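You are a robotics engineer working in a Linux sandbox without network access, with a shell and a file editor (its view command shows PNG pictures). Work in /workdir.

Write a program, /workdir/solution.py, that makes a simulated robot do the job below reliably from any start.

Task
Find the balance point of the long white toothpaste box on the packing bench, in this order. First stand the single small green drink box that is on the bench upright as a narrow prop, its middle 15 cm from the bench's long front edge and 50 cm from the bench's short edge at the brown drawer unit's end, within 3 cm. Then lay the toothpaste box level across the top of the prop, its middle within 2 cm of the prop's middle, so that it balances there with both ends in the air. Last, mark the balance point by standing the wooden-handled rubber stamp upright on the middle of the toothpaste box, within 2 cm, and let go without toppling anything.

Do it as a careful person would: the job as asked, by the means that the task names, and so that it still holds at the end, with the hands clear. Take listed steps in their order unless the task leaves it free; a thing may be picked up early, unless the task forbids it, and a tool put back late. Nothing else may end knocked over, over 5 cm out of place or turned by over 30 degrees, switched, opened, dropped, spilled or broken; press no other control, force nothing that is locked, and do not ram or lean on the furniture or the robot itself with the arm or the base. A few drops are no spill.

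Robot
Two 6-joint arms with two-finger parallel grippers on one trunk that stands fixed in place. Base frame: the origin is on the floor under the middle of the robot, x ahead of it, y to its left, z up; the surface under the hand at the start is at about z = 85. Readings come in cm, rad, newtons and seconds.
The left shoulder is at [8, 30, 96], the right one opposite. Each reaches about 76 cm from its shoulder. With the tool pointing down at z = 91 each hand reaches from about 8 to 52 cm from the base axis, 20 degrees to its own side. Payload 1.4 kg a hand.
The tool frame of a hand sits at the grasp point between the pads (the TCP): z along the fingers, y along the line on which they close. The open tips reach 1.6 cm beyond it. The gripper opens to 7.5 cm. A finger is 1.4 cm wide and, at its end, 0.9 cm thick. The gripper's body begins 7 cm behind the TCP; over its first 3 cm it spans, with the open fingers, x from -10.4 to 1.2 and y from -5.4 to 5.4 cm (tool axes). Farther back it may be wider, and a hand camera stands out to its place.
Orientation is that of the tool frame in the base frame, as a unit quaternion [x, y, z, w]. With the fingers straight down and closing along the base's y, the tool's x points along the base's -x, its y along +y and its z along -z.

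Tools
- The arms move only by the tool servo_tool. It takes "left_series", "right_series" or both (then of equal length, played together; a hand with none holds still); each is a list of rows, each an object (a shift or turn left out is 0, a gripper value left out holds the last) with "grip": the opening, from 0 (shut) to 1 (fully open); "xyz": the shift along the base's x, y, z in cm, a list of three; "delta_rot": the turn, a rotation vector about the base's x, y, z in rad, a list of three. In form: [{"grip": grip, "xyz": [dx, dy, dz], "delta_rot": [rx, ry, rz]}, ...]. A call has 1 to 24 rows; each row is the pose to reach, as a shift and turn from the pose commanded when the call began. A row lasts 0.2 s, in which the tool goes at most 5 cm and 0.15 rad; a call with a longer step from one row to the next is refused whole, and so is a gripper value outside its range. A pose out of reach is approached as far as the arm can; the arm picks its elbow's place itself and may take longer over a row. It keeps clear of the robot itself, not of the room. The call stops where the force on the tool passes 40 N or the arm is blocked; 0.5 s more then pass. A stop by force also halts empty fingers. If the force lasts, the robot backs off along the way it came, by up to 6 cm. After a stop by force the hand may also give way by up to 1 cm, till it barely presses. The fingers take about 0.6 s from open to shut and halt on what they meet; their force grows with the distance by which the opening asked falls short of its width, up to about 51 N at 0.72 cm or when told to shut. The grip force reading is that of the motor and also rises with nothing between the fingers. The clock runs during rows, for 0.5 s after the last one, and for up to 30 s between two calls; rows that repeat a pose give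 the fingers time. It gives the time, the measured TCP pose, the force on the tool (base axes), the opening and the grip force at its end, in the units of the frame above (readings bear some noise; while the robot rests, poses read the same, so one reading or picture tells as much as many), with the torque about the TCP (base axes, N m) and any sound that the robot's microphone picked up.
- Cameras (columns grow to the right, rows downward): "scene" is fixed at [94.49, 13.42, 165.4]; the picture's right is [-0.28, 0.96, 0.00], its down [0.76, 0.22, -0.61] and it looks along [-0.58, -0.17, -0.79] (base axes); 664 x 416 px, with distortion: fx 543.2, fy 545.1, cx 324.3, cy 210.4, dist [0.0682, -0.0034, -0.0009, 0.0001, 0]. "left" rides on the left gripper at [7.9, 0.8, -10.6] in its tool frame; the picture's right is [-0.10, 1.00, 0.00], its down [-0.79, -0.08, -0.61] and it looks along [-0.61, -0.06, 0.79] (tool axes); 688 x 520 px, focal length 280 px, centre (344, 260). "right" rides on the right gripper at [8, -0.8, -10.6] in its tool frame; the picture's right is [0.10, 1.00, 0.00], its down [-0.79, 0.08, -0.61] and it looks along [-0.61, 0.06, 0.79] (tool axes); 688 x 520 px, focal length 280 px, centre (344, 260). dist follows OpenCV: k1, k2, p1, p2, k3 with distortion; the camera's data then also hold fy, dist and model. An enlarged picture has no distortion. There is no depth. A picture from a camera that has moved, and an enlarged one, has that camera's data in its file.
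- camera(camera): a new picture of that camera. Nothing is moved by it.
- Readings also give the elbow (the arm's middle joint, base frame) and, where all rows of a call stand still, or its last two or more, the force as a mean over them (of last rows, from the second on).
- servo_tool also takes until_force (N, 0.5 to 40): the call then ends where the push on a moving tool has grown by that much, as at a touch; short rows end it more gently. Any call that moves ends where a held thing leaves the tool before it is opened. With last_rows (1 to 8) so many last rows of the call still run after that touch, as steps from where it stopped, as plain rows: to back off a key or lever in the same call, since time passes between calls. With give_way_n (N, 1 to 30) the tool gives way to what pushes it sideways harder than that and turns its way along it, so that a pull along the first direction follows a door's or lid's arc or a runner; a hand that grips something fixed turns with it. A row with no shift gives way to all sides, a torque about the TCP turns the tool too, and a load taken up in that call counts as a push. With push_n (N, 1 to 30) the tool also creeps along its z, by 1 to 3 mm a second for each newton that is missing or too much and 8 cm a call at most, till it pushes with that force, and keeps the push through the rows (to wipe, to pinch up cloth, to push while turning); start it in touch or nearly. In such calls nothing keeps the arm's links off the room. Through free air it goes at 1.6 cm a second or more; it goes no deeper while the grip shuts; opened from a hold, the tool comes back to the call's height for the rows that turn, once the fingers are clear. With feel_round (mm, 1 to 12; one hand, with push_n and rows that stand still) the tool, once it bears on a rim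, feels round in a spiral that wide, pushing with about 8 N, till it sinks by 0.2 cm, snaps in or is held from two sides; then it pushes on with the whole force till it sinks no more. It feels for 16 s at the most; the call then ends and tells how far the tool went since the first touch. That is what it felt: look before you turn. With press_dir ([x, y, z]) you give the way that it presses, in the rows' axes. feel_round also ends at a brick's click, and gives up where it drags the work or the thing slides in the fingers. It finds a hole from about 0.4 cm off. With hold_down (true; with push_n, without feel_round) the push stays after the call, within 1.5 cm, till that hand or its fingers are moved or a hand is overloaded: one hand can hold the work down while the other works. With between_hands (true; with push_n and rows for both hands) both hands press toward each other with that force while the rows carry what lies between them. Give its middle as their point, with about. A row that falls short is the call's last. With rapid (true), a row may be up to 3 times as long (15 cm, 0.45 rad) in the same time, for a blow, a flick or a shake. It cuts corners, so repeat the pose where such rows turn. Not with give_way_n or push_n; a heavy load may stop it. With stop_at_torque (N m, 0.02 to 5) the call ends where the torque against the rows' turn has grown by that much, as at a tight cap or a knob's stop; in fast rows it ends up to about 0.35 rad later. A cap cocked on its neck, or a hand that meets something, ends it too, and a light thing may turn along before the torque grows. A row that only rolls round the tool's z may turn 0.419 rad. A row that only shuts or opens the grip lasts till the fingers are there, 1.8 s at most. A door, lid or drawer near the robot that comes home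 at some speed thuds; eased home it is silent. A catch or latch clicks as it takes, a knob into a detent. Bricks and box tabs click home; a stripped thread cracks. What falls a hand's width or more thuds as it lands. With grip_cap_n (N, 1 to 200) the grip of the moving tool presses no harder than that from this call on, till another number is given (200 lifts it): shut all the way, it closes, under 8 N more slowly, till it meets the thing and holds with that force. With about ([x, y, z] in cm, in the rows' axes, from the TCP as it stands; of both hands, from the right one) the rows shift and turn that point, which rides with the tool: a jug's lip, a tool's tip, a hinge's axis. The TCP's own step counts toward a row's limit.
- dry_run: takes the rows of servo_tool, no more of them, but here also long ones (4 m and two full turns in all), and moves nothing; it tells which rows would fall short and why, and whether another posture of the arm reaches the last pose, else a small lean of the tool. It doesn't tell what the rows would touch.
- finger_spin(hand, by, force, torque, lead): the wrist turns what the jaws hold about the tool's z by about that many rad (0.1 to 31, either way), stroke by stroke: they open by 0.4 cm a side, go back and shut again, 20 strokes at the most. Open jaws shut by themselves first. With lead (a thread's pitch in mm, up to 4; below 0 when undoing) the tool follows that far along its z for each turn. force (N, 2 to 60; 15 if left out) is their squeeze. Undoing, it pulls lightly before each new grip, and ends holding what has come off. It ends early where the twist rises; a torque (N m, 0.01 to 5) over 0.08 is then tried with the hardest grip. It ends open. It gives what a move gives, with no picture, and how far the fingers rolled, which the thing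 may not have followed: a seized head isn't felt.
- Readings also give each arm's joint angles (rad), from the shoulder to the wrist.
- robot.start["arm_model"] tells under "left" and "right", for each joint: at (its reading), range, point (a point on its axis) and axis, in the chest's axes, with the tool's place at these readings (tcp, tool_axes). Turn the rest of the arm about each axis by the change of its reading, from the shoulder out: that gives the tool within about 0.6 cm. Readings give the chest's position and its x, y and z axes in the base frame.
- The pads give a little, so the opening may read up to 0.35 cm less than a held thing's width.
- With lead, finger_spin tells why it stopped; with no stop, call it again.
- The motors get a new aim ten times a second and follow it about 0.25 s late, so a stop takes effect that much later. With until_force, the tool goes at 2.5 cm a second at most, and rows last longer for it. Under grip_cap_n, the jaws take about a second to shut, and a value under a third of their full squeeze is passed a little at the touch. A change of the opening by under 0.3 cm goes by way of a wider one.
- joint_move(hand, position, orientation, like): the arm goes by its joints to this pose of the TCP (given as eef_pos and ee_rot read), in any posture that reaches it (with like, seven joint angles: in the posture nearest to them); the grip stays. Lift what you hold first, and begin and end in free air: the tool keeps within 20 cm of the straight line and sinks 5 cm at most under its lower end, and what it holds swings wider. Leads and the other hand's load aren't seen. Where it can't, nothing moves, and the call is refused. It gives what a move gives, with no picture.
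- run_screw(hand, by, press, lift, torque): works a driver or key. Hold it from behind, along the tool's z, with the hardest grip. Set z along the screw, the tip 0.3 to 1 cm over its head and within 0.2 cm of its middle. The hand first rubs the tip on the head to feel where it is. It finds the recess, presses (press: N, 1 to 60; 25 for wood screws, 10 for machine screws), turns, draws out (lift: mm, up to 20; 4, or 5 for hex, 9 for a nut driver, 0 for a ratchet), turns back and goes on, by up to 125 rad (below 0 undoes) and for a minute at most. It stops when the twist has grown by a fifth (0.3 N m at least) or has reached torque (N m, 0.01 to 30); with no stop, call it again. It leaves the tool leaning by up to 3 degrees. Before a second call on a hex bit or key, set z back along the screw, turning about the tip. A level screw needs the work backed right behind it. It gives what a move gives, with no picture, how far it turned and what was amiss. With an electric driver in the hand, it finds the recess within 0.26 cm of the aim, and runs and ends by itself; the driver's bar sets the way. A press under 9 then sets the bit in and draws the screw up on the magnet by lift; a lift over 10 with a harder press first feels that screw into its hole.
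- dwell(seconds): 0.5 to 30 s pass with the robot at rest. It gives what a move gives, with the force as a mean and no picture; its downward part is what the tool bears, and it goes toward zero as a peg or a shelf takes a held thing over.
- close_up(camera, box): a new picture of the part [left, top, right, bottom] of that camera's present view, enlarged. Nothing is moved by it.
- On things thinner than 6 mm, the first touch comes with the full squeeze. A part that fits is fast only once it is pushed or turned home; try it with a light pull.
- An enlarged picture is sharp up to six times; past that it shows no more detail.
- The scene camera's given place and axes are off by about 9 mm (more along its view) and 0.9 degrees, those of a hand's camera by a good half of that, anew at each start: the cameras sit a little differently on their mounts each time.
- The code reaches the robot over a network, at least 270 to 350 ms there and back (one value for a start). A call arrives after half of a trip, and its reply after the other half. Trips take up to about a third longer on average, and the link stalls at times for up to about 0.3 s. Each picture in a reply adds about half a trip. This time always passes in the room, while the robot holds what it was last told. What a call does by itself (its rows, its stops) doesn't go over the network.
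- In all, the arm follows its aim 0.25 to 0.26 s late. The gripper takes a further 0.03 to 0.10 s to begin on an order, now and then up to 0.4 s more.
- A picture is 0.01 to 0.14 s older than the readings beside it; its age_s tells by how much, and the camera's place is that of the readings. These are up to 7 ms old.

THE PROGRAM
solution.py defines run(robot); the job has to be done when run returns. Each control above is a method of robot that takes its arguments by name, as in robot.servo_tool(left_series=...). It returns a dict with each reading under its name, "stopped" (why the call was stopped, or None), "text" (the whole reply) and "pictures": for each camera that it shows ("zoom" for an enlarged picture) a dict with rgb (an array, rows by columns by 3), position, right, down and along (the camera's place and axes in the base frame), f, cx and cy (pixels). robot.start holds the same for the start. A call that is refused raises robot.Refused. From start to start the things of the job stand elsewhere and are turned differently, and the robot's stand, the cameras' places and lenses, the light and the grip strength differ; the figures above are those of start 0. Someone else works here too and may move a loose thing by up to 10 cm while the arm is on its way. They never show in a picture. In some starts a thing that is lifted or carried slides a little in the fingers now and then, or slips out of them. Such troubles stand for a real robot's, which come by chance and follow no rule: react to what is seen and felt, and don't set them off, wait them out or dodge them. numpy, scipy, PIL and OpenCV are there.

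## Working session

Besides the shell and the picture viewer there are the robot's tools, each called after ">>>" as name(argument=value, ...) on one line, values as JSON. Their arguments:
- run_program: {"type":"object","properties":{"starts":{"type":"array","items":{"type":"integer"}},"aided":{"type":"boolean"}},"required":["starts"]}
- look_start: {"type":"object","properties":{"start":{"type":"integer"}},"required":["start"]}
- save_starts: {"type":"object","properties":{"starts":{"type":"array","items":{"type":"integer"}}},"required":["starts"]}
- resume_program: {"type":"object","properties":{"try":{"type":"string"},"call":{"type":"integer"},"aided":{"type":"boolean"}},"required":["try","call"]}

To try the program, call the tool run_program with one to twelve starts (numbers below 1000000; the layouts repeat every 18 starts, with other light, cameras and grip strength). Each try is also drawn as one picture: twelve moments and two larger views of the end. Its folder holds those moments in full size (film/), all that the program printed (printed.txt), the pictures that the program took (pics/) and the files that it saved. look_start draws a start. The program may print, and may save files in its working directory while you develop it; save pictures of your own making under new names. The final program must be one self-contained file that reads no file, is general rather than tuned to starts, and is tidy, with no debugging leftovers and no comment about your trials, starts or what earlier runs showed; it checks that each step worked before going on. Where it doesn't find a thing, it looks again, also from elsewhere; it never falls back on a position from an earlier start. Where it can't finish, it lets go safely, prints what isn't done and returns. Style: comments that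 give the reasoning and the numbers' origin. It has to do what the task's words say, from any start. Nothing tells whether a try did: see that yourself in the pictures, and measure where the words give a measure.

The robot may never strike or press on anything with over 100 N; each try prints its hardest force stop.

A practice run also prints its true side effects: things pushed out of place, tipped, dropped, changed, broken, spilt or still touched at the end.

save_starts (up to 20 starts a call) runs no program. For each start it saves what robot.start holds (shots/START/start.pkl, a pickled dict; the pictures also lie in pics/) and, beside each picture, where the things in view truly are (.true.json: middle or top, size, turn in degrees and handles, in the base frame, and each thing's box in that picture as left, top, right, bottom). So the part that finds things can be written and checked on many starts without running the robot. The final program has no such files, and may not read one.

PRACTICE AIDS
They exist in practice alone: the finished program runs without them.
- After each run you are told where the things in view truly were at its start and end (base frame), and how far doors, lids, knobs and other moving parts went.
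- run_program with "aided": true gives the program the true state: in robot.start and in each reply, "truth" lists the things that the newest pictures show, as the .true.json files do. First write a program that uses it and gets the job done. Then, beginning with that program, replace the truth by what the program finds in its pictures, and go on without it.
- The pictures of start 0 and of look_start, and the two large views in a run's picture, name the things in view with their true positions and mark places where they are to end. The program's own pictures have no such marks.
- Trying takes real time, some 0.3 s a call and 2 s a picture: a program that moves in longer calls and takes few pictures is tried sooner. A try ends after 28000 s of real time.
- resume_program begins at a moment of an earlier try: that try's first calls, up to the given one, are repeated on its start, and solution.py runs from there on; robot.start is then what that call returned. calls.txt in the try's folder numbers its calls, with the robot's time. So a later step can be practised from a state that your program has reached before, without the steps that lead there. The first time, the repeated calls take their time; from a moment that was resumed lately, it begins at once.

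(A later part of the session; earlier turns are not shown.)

>>> run_program(starts=[309,310,311,312,313,314,315,316,317,318,319,323])

```text
start 309: the program ran to its end; ended at 423 s after 207 calls; force stops 0; side effects: none; picture: runs/027_start309/film.png
truly, at the start (base frame, cm): barley tea drink box middle [63.9, -9.3, 91.2], turned 52.0 degrees; toothpaste box middle [56.9, 19.5, 86.9], turned -69.0 degrees; rubber stamp middle [45.5, -21.6, 88.9], turned 136.0 degrees; pink tampon box middle [70.5, 21.0, 90.0], turned -87.0 degrees; yellow pad pack middle [79.0, 37.0, 90.4], turned -76.0 degrees; goods-in card middle [70.5, -55.5, 85.0], turned -87.0 degrees; pink tampon box middle [72.0, 5.0, 90.0], turned -99.0 degrees
truly, at the end (base frame, cm): barley tea drink box middle [50.3, 3.8, 91.2]; packing bench top [72.5, -21.0, 85.0], turned -90.0 degrees; toothpaste box middle [50.3, 3.8, 99.3], turned 4.0 degrees; rubber stamp middle [50.4, 3.6, 105.1], turned -165.0 degrees; scale power switch middle [63.9, -31.2, 87.2], turned to -9.0 degrees (shut -9.0, open 9.0); bench scale tare button middle [63.9, -42.5, 86.9], slid to -0.0 (shut 0.0, open 0.2); pink tampon box middle [70.5, 21.0, 90.0], turned -87.0 degrees
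truly, parts that move: scale power switch turns from -9 (shut) to 9 (open) degrees: -9 at the start, -9 to -9 on the way, -9 at the end; bench scale tare button slides from 0 (shut) to 2 (open) mm: -0 at the start, -0 to -0 on the way, -0 at the end; reader power switch turns from -9 (shut) to 9 (open) degrees: -9 at the start, -9 to -9 on the way, -9 at the end; printer power switch turns from -9 (shut) to 9 (open) degrees: -9 at the start, -9 to -9 on the way, -9 at the end; reader clear key slides from 0 (shut) to 3 (open) mm: -0 at the start, -0 to -0 on the way, -0 at the end; printer lid latch slides from 0 (shut) to 7 (open) mm: -0 at the start, -0 to -0 on the way, -0 at the end; print key slides from 0 (shut) to 3 (open) mm: -0 at the start, -0 to -0 on the way, -0 at the end
Setback: the toothpaste box is not where it was
Done: the toothpaste box balances on the prop, and the stamp stands on its middle.

start 310: the program ran to its end; ended at 694 s after 321 calls; force stops 0; side effects: none; picture: runs/027_start310/film.png
truly, at the start (base frame, cm): barley tea drink box middle [62.2, -8.1, 91.2], turned 56.0 degrees; toothpaste box middle [55.1, 11.9, 86.9], turned -162.0 degrees; rubber stamp middle [42.6, -12.9, 88.9], turned -22.0 degrees; pink tampon box middle [70.5, 16.0, 90.0], turned -87.0 degrees; bench scale middle [72.5, -42.0, 85.9], turned -90.0 degrees; yellow pad pack middle [79.0, 32.0, 90.4], turned -76.0 degrees; goods-in card middle [70.5, -60.5, 85.0], turned -87.0 degrees; pink tampon box middle [72.0, 0.0, 90.0], turned -99.0 degrees
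truly, at the end (base frame, cm): barley tea drink box middle [50.1, -1.2, 91.2]; packing bench top [72.5, -26.0, 85.0], turned -90.0 degrees; toothpaste box middle [49.8, -1.2, 99.3], turned 170.0 degrees; rubber stamp middle [49.8, -0.9, 105.1], turned -38.0 degrees; scale power switch middle [63.9, -36.2, 87.2], turned to -9.0 degrees (shut -9.0, open 9.0); bench scale tare button middle [63.9, -47.5, 86.9], slid to -0.0 (shut 0.0, open 0.2); pink tampon box middle [70.5, 16.0, 90.0], turned -87.0 degrees
truly, parts that move: scale power switch turns from -9 (shut) to 9 (open) degrees: -9 at the start, -9 to -9 on the way, -9 at the end; bench scale tare button slides from 0 (shut) to 2 (open) mm: -0 at the start, -0 to -0 on the way, -0 at the end; reader power switch turns from -9 (shut) to 9 (open) degrees: -9 at the start, -9 to -9 on the way, -9 at the end; reader clear key slides from 0 (shut) to 3 (open) mm: -0 at the start, -0 to -0 on the way, -0 at the end; printer power switch turns from -9 (shut) to 9 (open) degrees: -9 at the start, -9 to -9 on the way, -9 at the end
Setback: the toothpaste box slid in the fingers
Setback: the toothpaste box slid in the fingers
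Done: the toothpaste box balances on the prop, and the stamp stands on its middle.

start 311: the program ran to its end; ended at 368 s after 184 calls; force stops 0; side effects: none; picture: runs/027_start311/film.png
truly, at the start (base frame, cm): barley tea drink box middle [54.7, -2.5, 91.2], turned -121.0 degrees; packing bench top [67.5, -21.0, 85.0], turned -90.0 degrees; toothpaste box middle [51.0, 21.2, 86.9], turned -62.0 degrees; rubber stamp middle [36.4, -12.5, 88.9], turned -74.0 degrees; pink tampon box middle [65.5, 21.0, 90.0], turned -87.0 degrees; yellow pad pack middle [74.0, 37.0, 90.4], turned -76.0 degrees; goods-in card middle [65.5, -55.5, 85.0], turned -87.0 degrees; pink tampon box middle [67.0, 5.0, 90.0], turned -99.0 degrees; yellow pad pack middle [79.0, 19.0, 90.4], turned -95.0 degrees
truly, at the end (base frame, cm): barley tea drink box middle [45.4, 3.8, 91.2]; packing bench top [67.5, -21.0, 85.0], turned -90.0 degrees; toothpaste box middle [45.5, 3.8, 99.3], turned 12.0 degrees; rubber stamp middle [45.6, 3.6, 105.1], turned 6.0 degrees; scale power switch middle [58.9, -31.2, 87.2], turned to -9.0 degrees (shut -9.0, open 9.0); pink tampon box middle [65.5, 21.0, 90.0], turned -87.0 degrees; bench scale middle [67.5, -37.0, 85.9], turned -90.0 degrees; yellow pad pack middle [74.0, 37.0, 90.4], turned -76.0 degrees
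truly, parts that move: scale power switch turns from -9 (shut) to 9 (open) degrees: -9 at the start, -9 to -9 on the way, -9 at the end; bench scale tare button slides from 0 (shut) to 2 (open) mm: -0 at the start, -0 to -0 on the way, -0 at the end; reader power switch turns from -9 (shut) to 9 (open) degrees: -9 at the start, -9 to -9 on the way, -9 at the end; reader clear key slides from 0 (shut) to 3 (open) mm: -0 at the start, -0 to -0 on the way, -0 at the end
Done: the toothpaste box balances on the prop, and the stamp stands on its middle.

start 312: the program ran to its end; ended at 362 s after 177 calls; force stops 0; side effects: none; picture: runs/027_start312/film.png
truly, at the start (base frame, cm): barley tea drink box middle [53.7, -16.5, 91.2], turned 179.0 degrees; packing bench top [67.5, -21.0, 85.0], turned -90.0 degrees; toothpaste box middle [51.0, 19.5, 86.9], turned -32.0 degrees; rubber stamp middle [43.3, -17.6, 88.9], turned 69.0 degrees; scale power switch middle [58.9, -31.2, 87.2], turned to -9.0 degrees (shut -9.0, open 9.0); pink tampon box middle [65.5, 21.0, 90.0], turned -87.0 degrees; bench scale middle [67.5, -37.0, 85.9], turned -90.0 degrees; yellow pad pack middle [74.0, 37.0, 90.4], turned -76.0 degrees; goods-in card middle [65.5, -55.5, 85.0], turned -87.0 degrees; pink tampon box middle [67.0, 5.0, 90.0], turned -99.0 degrees; yellow pad pack middle [79.0, 19.0, 90.4], turned -95.0 degrees
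truly, at the end (base frame, cm): barley tea drink box middle [44.8, 4.4, 91.2]; packing bench top [67.5, -21.0, 85.0], turned -90.0 degrees; toothpaste box middle [44.9, 4.5, 99.3], turned 14.0 degrees; rubber stamp middle [44.8, 4.6, 105.1], turned 25.0 degrees; scale power switch middle [58.9, -31.2, 87.2], turned to -9.0 degrees (shut -9.0, open 9.0); pink tampon box middle [65.5, 21.0, 90.0], turned -87.0 degrees; bench scale middle [67.5, -37.0, 85.9], turned -90.0 degrees; yellow pad pack middle [74.0, 37.0, 90.4], turned -76.0 degrees
truly, parts that move: scale power switch turns from -9 (shut) to 9 (open) degrees: -9 at the start, -9 to -9 on the way, -9 at the end; bench scale tare button slides from 0 (shut) to 2 (open) mm: -0 at the start, -0 to -0 on the way, -0 at the end; printer power switch turns from -9 (shut) to 9 (open) degrees: -9 at the start, -9 to -9 on the way, -9 at the end; reader power switch turns from -9 (shut) to 9 (open) degrees: -9 at the start, -9 to -9 on the way, -9 at the end; reader clear key slides from 0 (shut) to 3 (open) mm: -0 at the start, -0 to -0 on the way, -0 at the end; print key slides from 0 (shut) to 3 (open) mm: -0 at the start, -0 to -0 on the way, -0 at the end; printer lid latch slides from 0 (shut) to 7 (open) mm: -0 at the start, -0 to -0 on the way, -0 at the end
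Done: the toothpaste box balances on the prop, and the stamp stands on its middle.

start 313: the program ran to its end; ended at 585 s after 274 calls; force stops 0; side effects: none; picture: runs/027_start313/film.png
truly, at the start (base frame, cm): barley tea drink box middle [58.7, -21.9, 91.2], turned -57.0 degrees; packing bench top [72.5, -26.0, 85.0], turned -90.0 degrees; toothpaste box middle [51.7, 16.9, 86.9], turned 172.0 degrees; rubber stamp middle [42.6, -24.7, 88.9], turned 79.0 degrees; pink tampon box middle [70.5, 16.0, 90.0], turned -87.0 degrees; scale power switch middle [63.9, -36.2, 87.2], turned to -9.0 degrees (shut -9.0, open 9.0); bench scale tare button middle [63.9, -47.5, 86.9], slid to -0.0 (shut 0.0, open 0.2); yellow pad pack middle [79.0, 32.0, 90.4], turned -76.0 degrees; bench scale middle [72.5, -42.0, 85.9], turned -90.0 degrees; pink tampon box middle [72.0, 0.0, 90.0], turned -99.0 degrees
truly, at the end (base frame, cm): barley tea drink box middle [50.2, -1.1, 91.2]; packing bench top [72.5, -26.0, 85.0], turned -90.0 degrees; toothpaste box middle [50.4, -1.0, 99.3], turned 131.0 degrees; rubber stamp middle [50.3, -0.9, 105.1], turned 138.0 degrees; scale power switch middle [63.9, -36.2, 87.2], turned to -9.0 degrees (shut -9.0, open 9.0); bench scale tare button middle [63.9, -47.5, 86.9], slid to -0.0 (shut 0.0, open 0.2); pink tampon box middle [70.5, 16.0, 90.0], turned -87.0 degrees; bench scale middle [72.5, -42.0, 85.9], turned -90.0 degrees
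truly, parts that move: scale power switch turns from -9 (shut) to 9 (open) degrees: -9 at the start, -9 to -9 on the way, -9 at the end; bench scale tare button slides from 0 (shut) to 2 (open) mm: -0 at the start, -0 to -0 on the way, -0 at the end; printer power switch turns from -9 (shut) to 9 (open) degrees: -9 at the start, -9 to -9 on the way, -9 at the end; reader clear key slides from 0 (shut) to 3 (open) mm: -0 at the start, -0 to -0 on the way, -0 at the end; reader power switch turns from -9 (shut) to 9 (open) degrees: -9 at the start, -9 to -9 on the way, -9 at the end; print key slides from 0 (shut) to 3 (open) mm: -0 at the start, -0 to -0 on the way, -0 at the end; printer lid latch slides from 0 (shut) to 7 (open) mm: -0 at the start, -0 to -0 on the way, -0 at the end
Setback: the toothpaste box slipped out of the fingers
Setback: the toothpaste box slipped out of the fingers
Done: the toothpaste box balances on the prop, and the stamp stands on its middle.

start 314: the program ran to its end; ended at 521 s after 265 calls; force stops 0; side effects: none; picture: runs/027_start314/film.png
truly, at the start (base frame, cm): barley tea drink box middle [55.5, -6.6, 91.2], turned 22.0 degrees; packing bench top [67.5, -16.0, 85.0], turned -90.0 degrees; toothpaste box middle [53.7, 24.8, 86.9], turned -60.0 degrees; rubber stamp middle [38.0, -2.4, 88.9], turned 1.0 degrees; scale power switch middle [58.9, -26.2, 87.2], turned to -9.0 degrees (shut -9.0, open 9.0); pink tampon box middle [65.5, 26.0, 90.0], turned -87.0 degrees; bench scale middle [67.5, -32.0, 85.9], turned -90.0 degrees; goods-in card middle [65.5, -50.5, 85.0], turned -87.0 degrees; pink tampon box middle [67.0, 10.0, 90.0], turned -99.0 degrees; yellow pad pack middle [74.0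, 42.0, 90.4], turned -76.0 degrees; yellow pad pack middle [79.0, 24.0, 90.4], turned -95.0 degrees
truly, at the end (base frame, cm): barley tea drink box middle [45.0, 9.8, 91.2]; packing bench top [67.5, -16.0, 85.0], turned -90.0 degrees; toothpaste box middle [45.0, 10.0, 99.3], turned 18.0 degrees; rubber stamp middle [45.1, 10.3, 105.1], turned -13.0 degrees; scale power switch middle [58.9, -26.2, 87.2], turned to -9.0 degrees (shut -9.0, open 9.0); pink tampon box middle [65.5, 26.0, 90.0], turned -87.0 degrees; bench scale middle [67.5, -32.0, 85.9], turned -90.0 degrees; yellow pad pack middle [74.0, 42.0, 90.4], turned -76.0 degrees
truly, parts that move: scale power switch turns from -9 (shut) to 9 (open) degrees: -9 at the start, -9 to -9 on the way, -9 at the end; bench scale tare button slides from 0 (shut) to 2 (open) mm: -0 at the start, -0 to -0 on the way, -0 at the end; printer power switch turns from -9 (shut) to 9 (open) degrees: -9 at the start, -9 to -9 on the way, -9 at the end; reader power switch turns from -9 (shut) to 9 (open) degrees: -9 at the start, -9 to -9 on the way, -9 at the end; reader clear key slides from 0 (shut) to 3 (open) mm: -0 at the start, -0 to -0 on the way, -0 at the end; printer lid latch slides from 0 (shut) to 7 (open) mm: -0 at the start, -0 to -0 on the way, -0 at the end
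Setback: the toothpaste box slid in the fingers
Setback: the toothpaste box slipped out of the fingers
Done: the toothpaste box balances on the prop, and the stamp stands on its middle.

start 315: the program ran to its end; ended at 456 s after 207 calls; force stops 0; side effects: none; picture: runs/027_start315/film.png
truly, at the start (base frame, cm): barley tea drink box middle [59.5, -11.0, 91.2], turned -136.0 degrees; packing bench top [72.5, -16.0, 85.0], turned -90.0 degrees; toothpaste box middle [55.4, 23.6, 86.9], turned -137.0 degrees; rubber stamp middle [51.0, -9.9, 88.9], turned -22.0 degrees; pink tampon box middle [70.5, 26.0, 90.0], turned -87.0 degrees; bench scale middle [72.5, -32.0, 85.9], turned -90.0 degrees; goods-in card middle [70.5, -50.5, 85.0], turned -87.0 degrees; pink tampon box middle [72.0, 10.0, 90.0], turned -99.0 degrees; yellow pad pack middle [79.0, 42.0, 90.4], turned -76.0 degrees; yellow pad pack middle [84.0, 24.0, 90.4], turned -95.0 degrees
truly, at the end (base frame, cm): barley tea drink box middle [50.1, 9.0, 91.2]; packing bench top [72.5, -16.0, 85.0], turned -90.0 degrees; toothpaste box middle [50.2, 9.2, 99.3], turned -165.0 degrees; rubber stamp middle [50.3, 9.3, 105.1], turned 18.0 degrees; scale power switch middle [63.9, -26.2, 87.2], turned to -9.0 degrees (shut -9.0, open 9.0); pink tampon box middle [70.5, 26.0, 90.0], turned -87.0 degrees; bench scale middle [72.5, -32.0, 85.9], turned -90.0 degrees
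truly, parts that move: scale power switch turns from -9 (shut) to 9 (open) degrees: -9 at the start, -9 to -9 on the way, -9 at the end; bench scale tare button slides from 0 (shut) to 2 (open) mm: -0 at the start, -0 to -0 on the way, -0 at the end; printer power switch turns from -9 (shut) to 9 (open) degrees: -9 at the start, -9 to -9 on the way, -9 at the end; print key slides from 0 (shut) to 3 (open) mm: -0 at the start, -0 to -0 on the way, -0 at the end; reader clear key slides from 0 (shut) to 3 (open) mm: -0 at the start, -0 to -0 on the way, -0 at the end; printer lid latch slides from 0 (shut) to 7 (open) mm: -0 at the start, -0 to -0 on the way, -0 at the end; reader power switch turns from -9 (shut) to 9 (open) degrees: -9 at the start, -9 to -9 on the way, -9 at the end
Setback: the toothpaste box is not where it was
Done: the toothpaste box balances on the prop, and the stamp stands on its middle.

start 316: the program ran to its end; ended at 394 s after 204 calls; force stops 0; side effects: none; picture: runs/027_start316/film.png
truly, at the start (base frame, cm): barley tea drink box middle [52.7, 3.2, 91.2], turned -6.0 degrees; toothpaste box middle [46.3, 24.9, 86.9], turned 45.0 degrees; rubber stamp middle [41.8, -10.0, 88.9], turned 116.0 degrees; scale power switch middle [58.9, -26.2, 87.2], turned to -9.0 degrees (shut -9.0, open 9.0); pink tampon box middle [65.5, 26.0, 90.0], turned -87.0 degrees; bench scale middle [67.5, -32.0, 85.9], turned -90.0 degrees; goods-in card middle [65.5, -50.5, 85.0], turned -87.0 degrees; pink tampon box middle [67.0, 10.0, 90.0], turned -99.0 degrees; yellow pad pack middle [74.0, 42.0, 90.4], turned -76.0 degrees; yellow pad pack middle [79.0, 24.0, 90.4], turned -95.0 degrees
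truly, at the end (base frame, cm): barley tea drink box middle [45.4, 8.9, 91.2]; packing bench top [67.5, -16.0, 85.0], turned -90.0 degrees; toothpaste box middle [45.2, 8.4, 99.3], turned -15.0 degrees; rubber stamp middle [45.5, 8.6, 105.1], turned 161.0 degrees; bench scale tare button middle [58.9, -37.5, 86.9], slid to -0.0 (shut 0.0, open 0.2); scale power switch middle [58.9, -26.2, 87.2], turned to -9.0 degrees (shut -9.0, open 9.0); pink tampon box middle [65.5, 26.0, 90.0], turned -87.0 degrees; bench scale middle [67.5, -32.0, 85.9], turned -90.0 degrees; goods-in card middle [65.5, -50.5, 85.0], turned -87.0 degrees; yellow pad pack middle [74.0, 42.0, 90.4], turned -76.0 degrees
truly, parts that move: scale power switch turns from -9 (shut) to 9 (open) degrees: -9 at the start, -9 to -9 on the way, -9 at the end; bench scale tare button slides from 0 (shut) to 2 (open) mm: -0 at the start, -0 to -0 on the way, -0 at the end; reader power switch turns from -9 (shut) to 9 (open) degrees: -9 at the start, -9 to -9 on the way, -9 at the end; reader clear key slides from 0 (shut) to 3 (open) mm: -0 at the start, -0 to -0 on the way, -0 at the end
Done: the toothpaste box balances on the prop, and the stamp stands on its middle.

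start 317: the program ran to its end; ended at 380 s after 171 calls; force stops 0; side effects: none; picture: runs/027_start317/film.png
truly, at the start (base frame, cm): barley tea drink box middle [53.7, -11.8, 91.2], turned -118.0 degrees; toothpaste box middle [50.1, 17.2, 86.9], turned 176.0 degrees; rubber stamp middle [33.2, -14.8, 88.9], turned 140.0 degrees; pink tampon box middle [65.5, 21.0, 90.0], turned -87.0 degrees; yellow pad pack middle [74.0, 37.0, 90.4], turned -76.0 degrees; goods-in card middle [65.5, -55.5, 85.0], turned -87.0 degrees; pink tampon box middle [67.0, 5.0, 90.0], turned -99.0 degrees; yellow pad pack middle [79.0, 19.0, 90.4], turned -95.0 degrees
truly, at the end (base frame, cm): barley tea drink box middle [45.3, 4.2, 91.2]; packing bench top [67.5, -21.0, 85.0], turned -90.0 degrees; toothpaste box middle [45.4, 3.7, 99.3], turned 176.0 degrees; rubber stamp middle [45.5, 3.7, 105.1], turned -176.0 degrees; scale power switch middle [58.9, -31.2, 87.2], turned to -9.0 degrees (shut -9.0, open 9.0); bench scale tare button middle [58.9, -42.5, 86.9], slid to -0.0 (shut 0.0, open 0.2); pink tampon box middle [65.5, 21.0, 90.0], turned -87.0 degrees; bench scale middle [67.5, -37.0, 85.9], turned -90.0 degrees; yellow pad pack middle [74.0, 37.0, 90.4], turned -76.0 degrees; goods-in card middle [65.5, -55.5, 85.0], turned -87.0 degrees
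truly, parts that move: scale power switch turns from -9 (shut) to 9 (open) degrees: -9 at the start, -9 to -9 on the way, -9 at the end; bench scale tare button slides from 0 (shut) to 2 (open) mm: -0 at the start, -0 to -0 on the way, -0 at the end; printer power switch turns from -9 (shut) to 9 (open) degrees: -9 at the start, -9 to -9 on the way, -9 at the end; reader power switch turns from -9 (shut) to 9 (open) degrees: -9 at the start, -9 to -9 on the way, -9 at the end; reader clear key slides from 0 (shut) to 3 (open) mm: -0 at the start, -0 to -0 on the way, -0 at the end; print key slides from 0 (shut) to 3 (open) mm: -0 at the start, -0 to -0 on the way, -0 at the end; printer lid latch slides from 0 (shut) to 7 (open) mm: -0 at the start, -0 to -0 on the way, -0 at the end
Done: the toothpaste box balances on the prop, and the stamp stands on its middle.

start 318: the program ran to its end; ended at 384 s after 193 calls; force stops 0; side effects: none; picture: runs/027_start318/film.png
truly, at the start (base frame, cm): barley tea drink box middle [59.9, -10.2, 91.2], turned -177.0 degrees; toothpaste box middle [52.5, 13.5, 86.9], turned 120.0 degrees; rubber stamp middle [37.7, -15.7, 88.9], turned 60.0 degrees; bench scale tare button middle [63.9, -47.5, 86.9], slid to -0.0 (shut 0.0, open 0.2); pink tampon box middle [70.5, 16.0, 90.0], turned -87.0 degrees; bench scale middle [72.5, -42.0, 85.9], turned -90.0 degrees; yellow pad pack middle [79.0, 32.0, 90.4], turned -76.0 degrees; goods-in card middle [70.5, -60.5, 85.0], turned -87.0 degrees; pink tampon box middle [72.0, 0.0, 90.0], turned -99.0 degrees
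truly, at the end (base frame, cm): barley tea drink box middle [50.5, -0.6, 91.2]; packing bench top [72.5, -26.0, 85.0], turned -90.0 degrees; toothpaste box middle [50.3, -0.3, 99.3], turned 136.0 degrees; rubber stamp middle [50.7, -0.4, 105.1], turned 136.0 degrees; scale power switch middle [63.9, -36.2, 87.2], turned to -9.0 degrees (shut -9.0, open 9.0); bench scale middle [72.5, -42.0, 85.9], turned -90.0 degrees
truly, parts that move: bench scale tare button slides from 0 (shut) to 2 (open) mm: -0 at the start, -0 to -0 on the way, -0 at the end; scale power switch turns from -9 (shut) to 9 (open) degrees: -9 at the start, -9 to -9 on the way, -9 at the end; reader power switch turns from -9 (shut) to 9 (open) degrees: -9 at the start, -9 to -9 on the way, -9 at the end; reader clear key slides from 0 (shut) to 3 (open) mm: -0 at the start, -0 to -0 on the way, -0 at the end; printer power switch turns from -9 (shut) to 9 (open) degrees: -9 at the start, -9 to -9 on the way, -9 at the end
Done: the toothpaste box balances on the prop, and the stamp stands on its middle.

start 319: the program ran to its end; ended at 342 s after 188 calls; force stops 0; side effects: none; picture: runs/027_start319/film.png
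truly, at the start (base frame, cm): barley tea drink box middle [55.9, 2.1, 91.2], turned -156.0 degrees; packing bench top [67.5, -16.0, 85.0], turned -90.0 degrees; toothpaste box middle [50.7, 26.8, 86.9], turned -154.0 degrees; rubber stamp middle [35.1, -1.5, 88.9], turned -48.0 degrees; scale power switch middle [58.9, -26.2, 87.2], turned to -9.0 degrees (shut -9.0, open 9.0); bench scale middle [67.5, -32.0, 85.9], turned -90.0 degrees; goods-in card middle [65.5, -50.5, 85.0], turned -87.0 degrees; pink tampon box middle [65.5, 26.0, 90.0], turned -87.0 degrees; pink tampon box middle [67.0, 10.0, 90.0], turned -99.0 degrees
truly, at the end (base frame, cm): barley tea drink box middle [45.3, 9.5, 91.2]; packing bench top [67.5, -16.0, 85.0], turned -90.0 degrees; toothpaste box middle [45.3, 9.5, 99.3], turned 163.0 degrees; rubber stamp middle [45.2, 9.7, 105.1], turned -31.0 degrees; bench scale tare button middle [58.9, -37.5, 86.9], slid to -0.0 (shut 0.0, open 0.2); scale power switch middle [58.9, -26.2, 87.2], turned to -9.0 degrees (shut -9.0, open 9.0); pink tampon box middle [65.5, 26.0, 90.0], turned -87.0 degrees; bench scale middle [67.5, -32.0, 85.9], turned -90.0 degrees; goods-in card middle [65.5, -50.5, 85.0], turned -87.0 degrees; yellow pad pack middle [74.0, 42.0, 90.4], turned -76.0 degrees
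truly, parts that move: scale power switch turns from -9 (shut) to 9 (open) degrees: -9 at the start, -9 to -9 on the way, -9 at the end; bench scale tare button slides from 0 (shut) to 2 (open) mm: -0 at the start, -0 to -0 on the way, -0 at the end; reader power switch turns from -9 (shut) to 9 (open) degrees: -9 at the start, -9 to -9 on the way, -9 at the end; reader clear key slides from 0 (shut) to 3 (open) mm: -0 at the start, -0 to -0 on the way, -0 at the end; printer power switch turns from -9 (shut) to 9 (open) degrees: -9 at the start, -9 to -9 on the way, -9 at the end
Done: the toothpaste box balances on the prop, and the stamp stands on its middle.

start 323: the program ran to its end; ended at 372 s after 195 calls; force stops 0; side effects: none; picture: runs/027_start323/film.png
truly, at the start (base frame, cm): barley tea drink box middle [59.2, -19.0, 91.2], turned 105.0 degrees; toothpaste box middle [54.7, 15.0, 86.9], turned -130.0 degrees; rubber stamp middle [48.4, -12.5, 88.9], turned 148.0 degrees; pink tampon box middle [70.5, 16.0, 90.0], turned -87.0 degrees; bench scale middle [72.5, -42.0, 85.9], turned -90.0 degrees; yellow pad pack middle [79.0, 32.0, 90.4], turned -76.0 degrees; goods-in card middle [70.5, -60.5, 85.0], turned -87.0 degrees; pink tampon box middle [72.0, 0.0, 90.0], turned -99.0 degrees
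truly, at the end (base frame, cm): barley tea drink box middle [50.2, -0.9, 91.2]; packing bench top [72.5, -26.0, 85.0], turned -90.0 degrees; toothpaste box middle [49.8, -0.8, 99.3], turned 127.0 degrees; rubber stamp middle [49.6, -0.8, 105.1], turned 116.0 degrees; scale power switch middle [63.9, -36.2, 87.2], turned to -9.0 degrees (shut -9.0, open 9.0); pink tampon box middle [70.5, 16.0, 90.0], turned -87.0 degrees; bench scale middle [72.5, -42.0, 85.9], turned -90.0 degrees
truly, parts that move: scale power switch turns from -9 (shut) to 9 (open) degrees: -9 at the start, -9 to -9 on the way, -9 at the end; bench scale tare button slides from 0 (shut) to 2 (open) mm: -0 at the start, -0 to -0 on the way, -0 at the end; printer power switch turns from -9 (shut) to 9 (open) degrees: -9 at the start, -9 to -9 on the way, -9 at the end; reader power switch turns from -9 (shut) to 9 (open) degrees: -9 at the start, -9 to -9 on the way, -9 at the end; reader clear key slides from 0 (shut) to 3 (open) mm: -0 at the start, -0 to -0 on the way, -0 at the end; printer lid latch slides from 0 (shut) to 7 (open) mm: -0 at the start, -0 to -0 on the way, -0 at the end; print key slides from 0 (shut) to 3 (open) mm: -0 at the start, -0 to -0 on the way, -0 at the end
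Done: the toothpaste box balances on the prop, and the stamp stands on its middle.
```

```bash
cd /workdir; ls runs/027_start313 runs/027_start313/film; python - <<'E'
import cv2,glob,numpy as np
im=cv2.imread('runs/027_start313/film.png'); print(im.shape)
E
grep -n -i -E "thud|slip|left the|leaves" runs/027_start31[034]/calls.txt | head; sed -n 1,3p runs/027_start313/calls.txt
```

```text
runs/027_start313:
calls.txt
film
film.png
pics
printed.txt
solution.py

runs/027_start313/film:
00_0s.png
01_24s.png
02_52s.png
03_79s.png
04_108s.png
05_138s.png
06_166s.png
07_228s.png
08_292s.png
09_391s.png
10_495s.png
11_585s.png
(1000, 1280, 3)
1 2.8 s servo_tool
2 4.9 s servo_tool
3 9.8 s servo_tool
```

View /workdir/runs/027_start313/film.png

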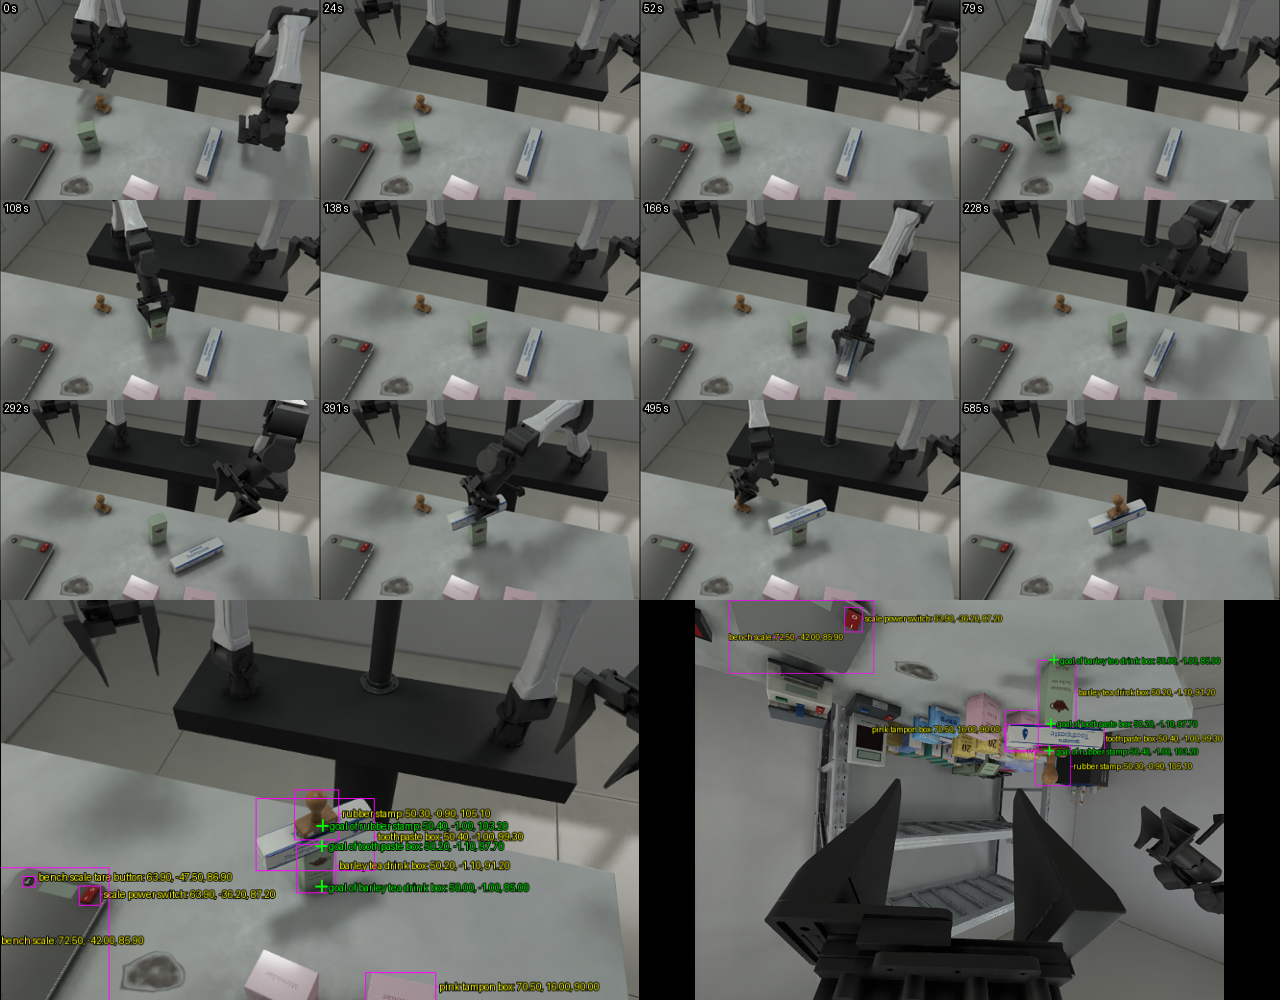

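```bash
cd /workdir; python - <<'E'
import cv2,glob,numpy as np
ims=[]
for d in sorted(glob.glob('runs/027_start*')):
    im=cv2.imread(sorted(glob.glob(d+'/film/*.png'))[-1]); im=cv2.resize(im,(480,300),interpolation=cv2.INTER_AREA)
    cv2.putText(im,d[-3:],(4,18),0,.6,(0,255,255),2); ims.append(im)
cv2.imwrite('view/ends027.png',np.vstack([np.hstack(ims[i:i+3]) for i in range(0,12,3)]))
E
for s in 310 314; do ls runs/027_start$s/film; done
```

```text
00_0s.png
01_47s.png
02_64s.png
03_93s.png
04_121s.png
05_152s.png
06_208s.png
07_288s.png
08_348s.png
09_454s.png
10_566s.png
11_694s.png
00_0s.png
01_22s.png
02_36s.png
03_67s.png
04_93s.png
05_117s.png
06_152s.png
07_213s.png
08_270s.png
09_364s.png
10_431s.png
11_521s.png
```

View /workdir/view/ends027.png

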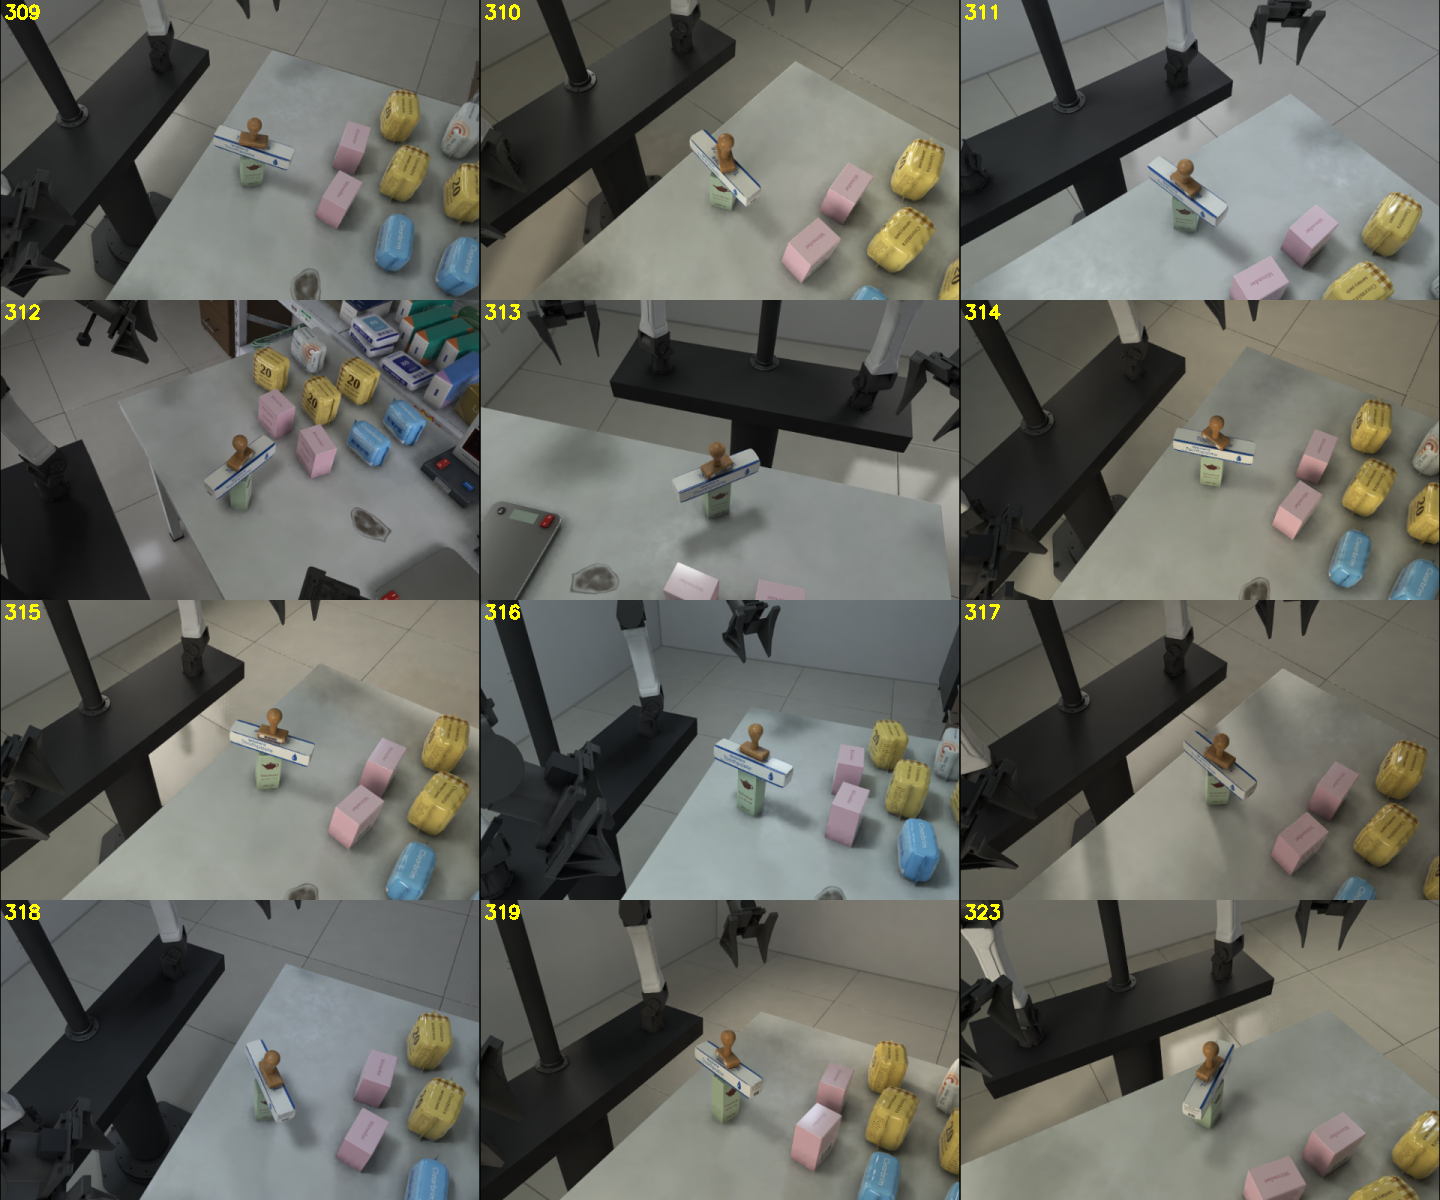

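>>> run_program(starts=[320,321,322,324,325,326])

```text
start 320: the program ran to its end; ended at 435 s after 189 calls; force stops 0; side effects: none; picture: runs/028_start320/film.png
truly, at the start (base frame, cm): barley tea drink box middle [54.4, 4.3, 91.2], turned 97.0 degrees; packing bench top [67.5, -16.0, 85.0], turned -90.0 degrees; toothpaste box middle [47.5, 26.4, 86.9], turned -71.0 degrees; rubber stamp middle [41.2, -2.2, 88.9], turned -151.0 degrees; scale power switch middle [58.9, -26.2, 87.2], turned to -9.0 degrees (shut -9.0, open 9.0); bench scale middle [67.5, -32.0, 85.9], turned -90.0 degrees; goods-in card middle [65.5, -50.5, 85.0], turned -87.0 degrees; pink tampon box middle [65.5, 26.0, 90.0], turned -87.0 degrees; pink tampon box middle [67.0, 10.0, 90.0], turned -99.0 degrees
truly, at the end (base frame, cm): barley tea drink box middle [45.3, 8.7, 91.2]; packing bench top [67.5, -16.0, 85.0], turned -90.0 degrees; toothpaste box middle [45.2, 8.8, 99.3], turned 6.0 degrees; rubber stamp middle [45.1, 8.7, 105.1], turned 179.0 degrees; scale power switch middle [58.9, -26.2, 87.2], turned to -9.0 degrees (shut -9.0, open 9.0); pink tampon box middle [65.5, 26.0, 90.0], turned -87.0 degrees; bench scale middle [67.5, -32.0, 85.9], turned -90.0 degrees; yellow pad pack middle [74.0, 42.0, 90.4], turned -76.0 degrees
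truly, parts that move: scale power switch turns from -9 (shut) to 9 (open) degrees: -9 at the start, -9 to -9 on the way, -9 at the end; bench scale tare button slides from 0 (shut) to 2 (open) mm: -0 at the start, -0 to -0 on the way, -0 at the end; reader power switch turns from -9 (shut) to 9 (open) degrees: -9 at the start, -9 to -9 on the way, -9 at the end; reader clear key slides from 0 (shut) to 3 (open) mm: -0 at the start, -0 to -0 on the way, -0 at the end
Done: the toothpaste box balances on the prop, and the stamp stands on its middle.

start 321: the program ran to its end; ended at 491 s after 224 calls; force stops 0; side effects: none; picture: runs/028_start321/film.png
truly, at the start (base frame, cm): barley tea drink box middle [52.5, -4.4, 91.2], turned -137.0 degrees; toothpaste box middle [47.5, 12.1, 86.9], turned -140.0 degrees; rubber stamp middle [41.5, -9.5, 88.9], turned -69.0 degrees; bench scale tare button middle [58.9, -47.5, 86.9], slid to -0.0 (shut 0.0, open 0.2); pink tampon box middle [65.5, 16.0, 90.0], turned -87.0 degrees; bench scale middle [67.5, -42.0, 85.9], turned -90.0 degrees; yellow pad pack middle [74.0, 32.0, 90.4], turned -76.0 degrees; goods-in card middle [65.5, -60.5, 85.0], turned -87.0 degrees; pink tampon box middle [67.0, 0.0, 90.0], turned -99.0 degrees; yellow pad pack middle [79.0, 14.0, 90.4], turned -95.0 degrees
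truly, at the end (base frame, cm): barley tea drink box middle [44.9, -0.7, 91.2]; packing bench top [67.5, -26.0, 85.0], turned -90.0 degrees; toothpaste box middle [44.6, -0.3, 99.3], turned -141.0 degrees; rubber stamp middle [44.7, -0.3, 105.1], turned -127.0 degrees; scale power switch middle [58.9, -36.2, 87.2], turned to -9.0 degrees (shut -9.0, open 9.0); bench scale middle [67.5, -42.0, 85.9], turned -90.0 degrees; pink tampon box middle [65.5, 16.0, 90.0], turned -87.0 degrees; yellow pad pack middle [74.0, 32.0, 90.4], turned -76.0 degrees
truly, parts that move: bench scale tare button slides from 0 (shut) to 2 (open) mm: -0 at the start, -0 to -0 on the way, -0 at the end; scale power switch turns from -9 (shut) to 9 (open) degrees: -9 at the start, -9 to -9 on the way, -9 at the end; reader power switch turns from -9 (shut) to 9 (open) degrees: -9 at the start, -9 to -9 on the way, -9 at the end
Setback: the toothpaste box slid in the fingers
Done: the toothpaste box balances on the prop, and the stamp stands on its middle.

start 322: the program ran to its end; ended at 357 s after 178 calls; force stops 0; side effects: none; picture: runs/028_start322/film.png
truly, at the start (base frame, cm): barley tea drink box middle [59.8, -5.3, 91.2], turned 125.0 degrees; toothpaste box middle [51.9, 25.2, 86.9], turned 62.0 degrees; rubber stamp middle [37.1, -2.9, 88.9], turned 10.0 degrees; scale power switch middle [58.9, -26.2, 87.2], turned to -9.0 degrees (shut -9.0, open 9.0); pink tampon box middle [65.5, 26.0, 90.0], turned -87.0 degrees; bench scale middle [67.5, -32.0, 85.9], turned -90.0 degrees; goods-in card middle [65.5, -50.5, 85.0], turned -87.0 degrees; pink tampon box middle [67.0, 10.0, 90.0], turned -99.0 degrees; yellow pad pack middle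 [74.0, 42.0, 90.4], turned -76.0 degrees; yellow pad pack middle [79.0, 24.0, 90.4], turned -95.0 degrees
truly, at the end (base frame, cm): barley tea drink box middle [45.2, 9.4, 91.2]; packing bench top [67.5, -16.0, 85.0], turned -90.0 degrees; toothpaste box middle [45.2, 9.3, 99.3], turned -29.0 degrees; rubber stamp middle [45.2, 9.3, 105.1], turned -19.0 degrees; bench scale tare button middle [58.9, -37.5, 86.9], slid to -0.0 (shut 0.0, open 0.2); scale power switch middle [58.9, -26.2, 87.2], turned to -9.0 degrees (shut -9.0, open 9.0); pink tampon box middle [65.5, 26.0, 90.0], turned -87.0 degrees; bench scale middle [67.5, -32.0, 85.9], turned -90.0 degrees; goods-in card middle [65.5, -50.5, 85.0], turned -87.0 degrees
truly, parts that move: scale power switch turns from -9 (shut) to 9 (open) degrees: -9 at the start, -9 to -9 on the way, -9 at the end; bench scale tare button slides from 0 (shut) to 2 (open) mm: -0 at the start, -0 to -0 on the way, -0 at the end; printer power switch turns from -9 (shut) to 9 (open) degrees: -9 at the start, -9 to -9 on the way, -9 at the end; reader power switch turns from -9 (shut) to 9 (open) degrees: -9 at the start, -9 to -9 on the way, -9 at the end; reader clear key slides from 0 (shut) to 3 (open) mm: -0 at the start, -0 to -0 on the way, -0 at the end; printer lid latch slides from 0 (shut) to 7 (open) mm: -0 at the start, -0 to -0 on the way, -0 at the end
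Done: the toothpaste box balances on the prop, and the stamp stands on its middle.

start 324: the program ran to its end; ended at 457 s after 205 calls; force stops 0; side effects: none; picture: runs/028_start324/film.png
truly, at the start (base frame, cm): barley tea drink box middle [61.1, -1.9, 91.2], turned -176.0 degrees; toothpaste box middle [55.5, 14.1, 86.9], turned 4.0 degrees; rubber stamp middle [50.4, -16.7, 88.9], turned 60.0 degrees; bench scale tare button middle [63.9, -47.5, 86.9], slid to -0.0 (shut 0.0, open 0.2); pink tampon box middle [70.5, 16.0, 90.0], turned -87.0 degrees; bench scale middle [72.5, -42.0, 85.9], turned -90.0 degrees; yellow pad pack middle [79.0, 32.0, 90.4], turned -76.0 degrees; goods-in card middle [70.5, -60.5, 85.0], turned -87.0 degrees; pink tampon box middle [72.0, 0.0, 90.0], turned -99.0 degrees
truly, at the end (base frame, cm): barley tea drink box middle [50.2, -0.7, 91.2]; packing bench top [72.5, -26.0, 85.0], turned -90.0 degrees; toothpaste box middle [50.1, -0.8, 99.3], turned -41.0 degrees; rubber stamp middle [50.1, -1.0, 105.1], turned 136.0 degrees; scale power switch middle [63.9, -36.2, 87.2], turned to -9.0 degrees (shut -9.0, open 9.0); bench scale middle [72.5, -42.0, 85.9], turned -90.0 degrees; pink tampon box middle [70.5, 16.0, 90.0], turned -87.0 degrees
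truly, parts that move: bench scale tare button slides from 0 (shut) to 2 (open) mm: -0 at the start, -0 to -0 on the way, -0 at the end; scale power switch turns from -9 (shut) to 9 (open) degrees: -9 at the start, -9 to -9 on the way, -9 at the end; reader power switch turns from -9 (shut) to 9 (open) degrees: -9 at the start, -9 to -9 on the way, -9 at the end; reader clear key slides from 0 (shut) to 3 (open) mm: -0 at the start, -0 to -0 on the way, -0 at the end
Done: the toothpaste box balances on the prop, and the stamp stands on its middle.

start 325: the program ran to its end; ended at 397 s after 188 calls; force stops 0; side effects: none; picture: runs/028_start325/film.png
truly, at the start (base frame, cm): barley tea drink box middle [57.1, 2.4, 91.2], turned 43.0 degrees; toothpaste box middle [52.4, 21.4, 86.9], turned -46.0 degrees; rubber stamp middle [48.4, -15.8, 88.9], turned 4.0 degrees; pink tampon box middle [65.5, 21.0, 90.0], turned -87.0 degrees; yellow pad pack middle [74.0, 37.0, 90.4], turned -76.0 degrees; goods-in card middle [65.5, -55.5, 85.0], turned -87.0 degrees; pink tampon box middle [67.0, 5.0, 90.0], turned -99.0 degrees; yellow pad pack middle [79.0, 19.0, 90.4], turned -95.0 degrees
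truly, at the end (base frame, cm): barley tea drink box middle [45.3, 4.2, 91.2]; packing bench top [67.5, -21.0, 85.0], turned -90.0 degrees; toothpaste box middle [45.5, 4.2, 99.3], turned 13.0 degrees; rubber stamp middle [45.5, 4.4, 105.1], turned 3.0 degrees; scale power switch middle [58.9, -31.2, 87.2], turned to -9.0 degrees (shut -9.0, open 9.0); pink tampon box middle [65.5, 21.0, 90.0], turned -87.0 degrees; bench scale middle [67.5, -37.0, 85.9], turned -90.0 degrees; yellow pad pack middle [74.0, 37.0, 90.4], turned -76.0 degrees
truly, parts that move: scale power switch turns from -9 (shut) to 9 (open) degrees: -9 at the start, -9 to -9 on the way, -9 at the end; bench scale tare button slides from 0 (shut) to 2 (open) mm: -0 at the start, -0 to -0 on the way, -0 at the end; reader power switch turns from -9 (shut) to 9 (open) degrees: -9 at the start, -9 to -9 on the way, -9 at the end; reader clear key slides from 0 (shut) to 3 (open) mm: -0 at the start, -0 to -0 on the way, -0 at the end; printer power switch turns from -9 (shut) to 9 (open) degrees: -9 at the start, -9 to -9 on the way, -9 at the end
Done: the toothpaste box balances on the prop, and the stamp stands on its middle.

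start 326: the program ran to its end; ended at 447 s after 203 calls; force stops 0; side effects: none; picture: runs/028_start326/film.png
truly, at the start (base frame, cm): barley tea drink box middle [62.5, -17.2, 91.2], turned -13.0 degrees; packing bench top [72.5, -26.0, 85.0], turned -90.0 degrees; toothpaste box middle [55.2, 13.7, 86.9], turned 162.0 degrees; rubber stamp middle [43.1, -25.1, 88.9], turned 39.0 degrees; scale power switch middle [63.9, -36.2, 87.2], turned to -9.0 degrees (shut -9.0, open 9.0); pink tampon box middle [70.5, 16.0, 90.0], turned -87.0 degrees; bench scale tare button middle [63.9, -47.5, 86.9], slid to -0.0 (shut 0.0, open 0.2); bench scale middle [72.5, -42.0, 85.9], turned -90.0 degrees; pink tampon box middle [72.0, 0.0, 90.0], turned -99.0 degrees
truly, at the end (base frame, cm): barley tea drink box middle [50.0, -1.2, 91.2]; packing bench top [72.5, -26.0, 85.0], turned -90.0 degrees; toothpaste box middle [50.0, -1.1, 99.3], turned 167.0 degrees; rubber stamp middle [50.0, -1.2, 105.1], turned -4.0 degrees; scale power switch middle [63.9, -36.2, 87.2], turned to -9.0 degrees (shut -9.0, open 9.0); bench scale tare button middle [63.9, -47.5, 86.9], slid to -0.0 (shut 0.0, open 0.2); bench scale middle [72.5, -42.0, 85.9], turned -90.0 degrees
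truly, parts that move: scale power switch turns from -9 (shut) to 9 (open) degrees: -9 at the start, -9 to -9 on the way, -9 at the end; bench scale tare button slides from 0 (shut) to 2 (open) mm: -0 at the start, -0 to -0 on the way, -0 at the end; reader power switch turns from -9 (shut) to 9 (open) degrees: -9 at the start, -9 to -9 on the way, -9 at the end; printer power switch turns from -9 (shut) to 9 (open) degrees: -9 at the start, -9 to -9 on the way, -9 at the end; reader clear key slides from 0 (shut) to 3 (open) mm: -0 at the start, -0 to -0 on the way, -0 at the end; printer lid latch slides from 0 (shut) to 7 (open) mm: -0 at the start, -0 to -0 on the way, -0 at the end; print key slides from 0 (shut) to 3 (open) mm: -0 at the start, -0 to -0 on the way, -0 at the end
Setback: the toothpaste box is not where it was
Done: the toothpaste box balances on the prop, and the stamp stands on its middle.
```

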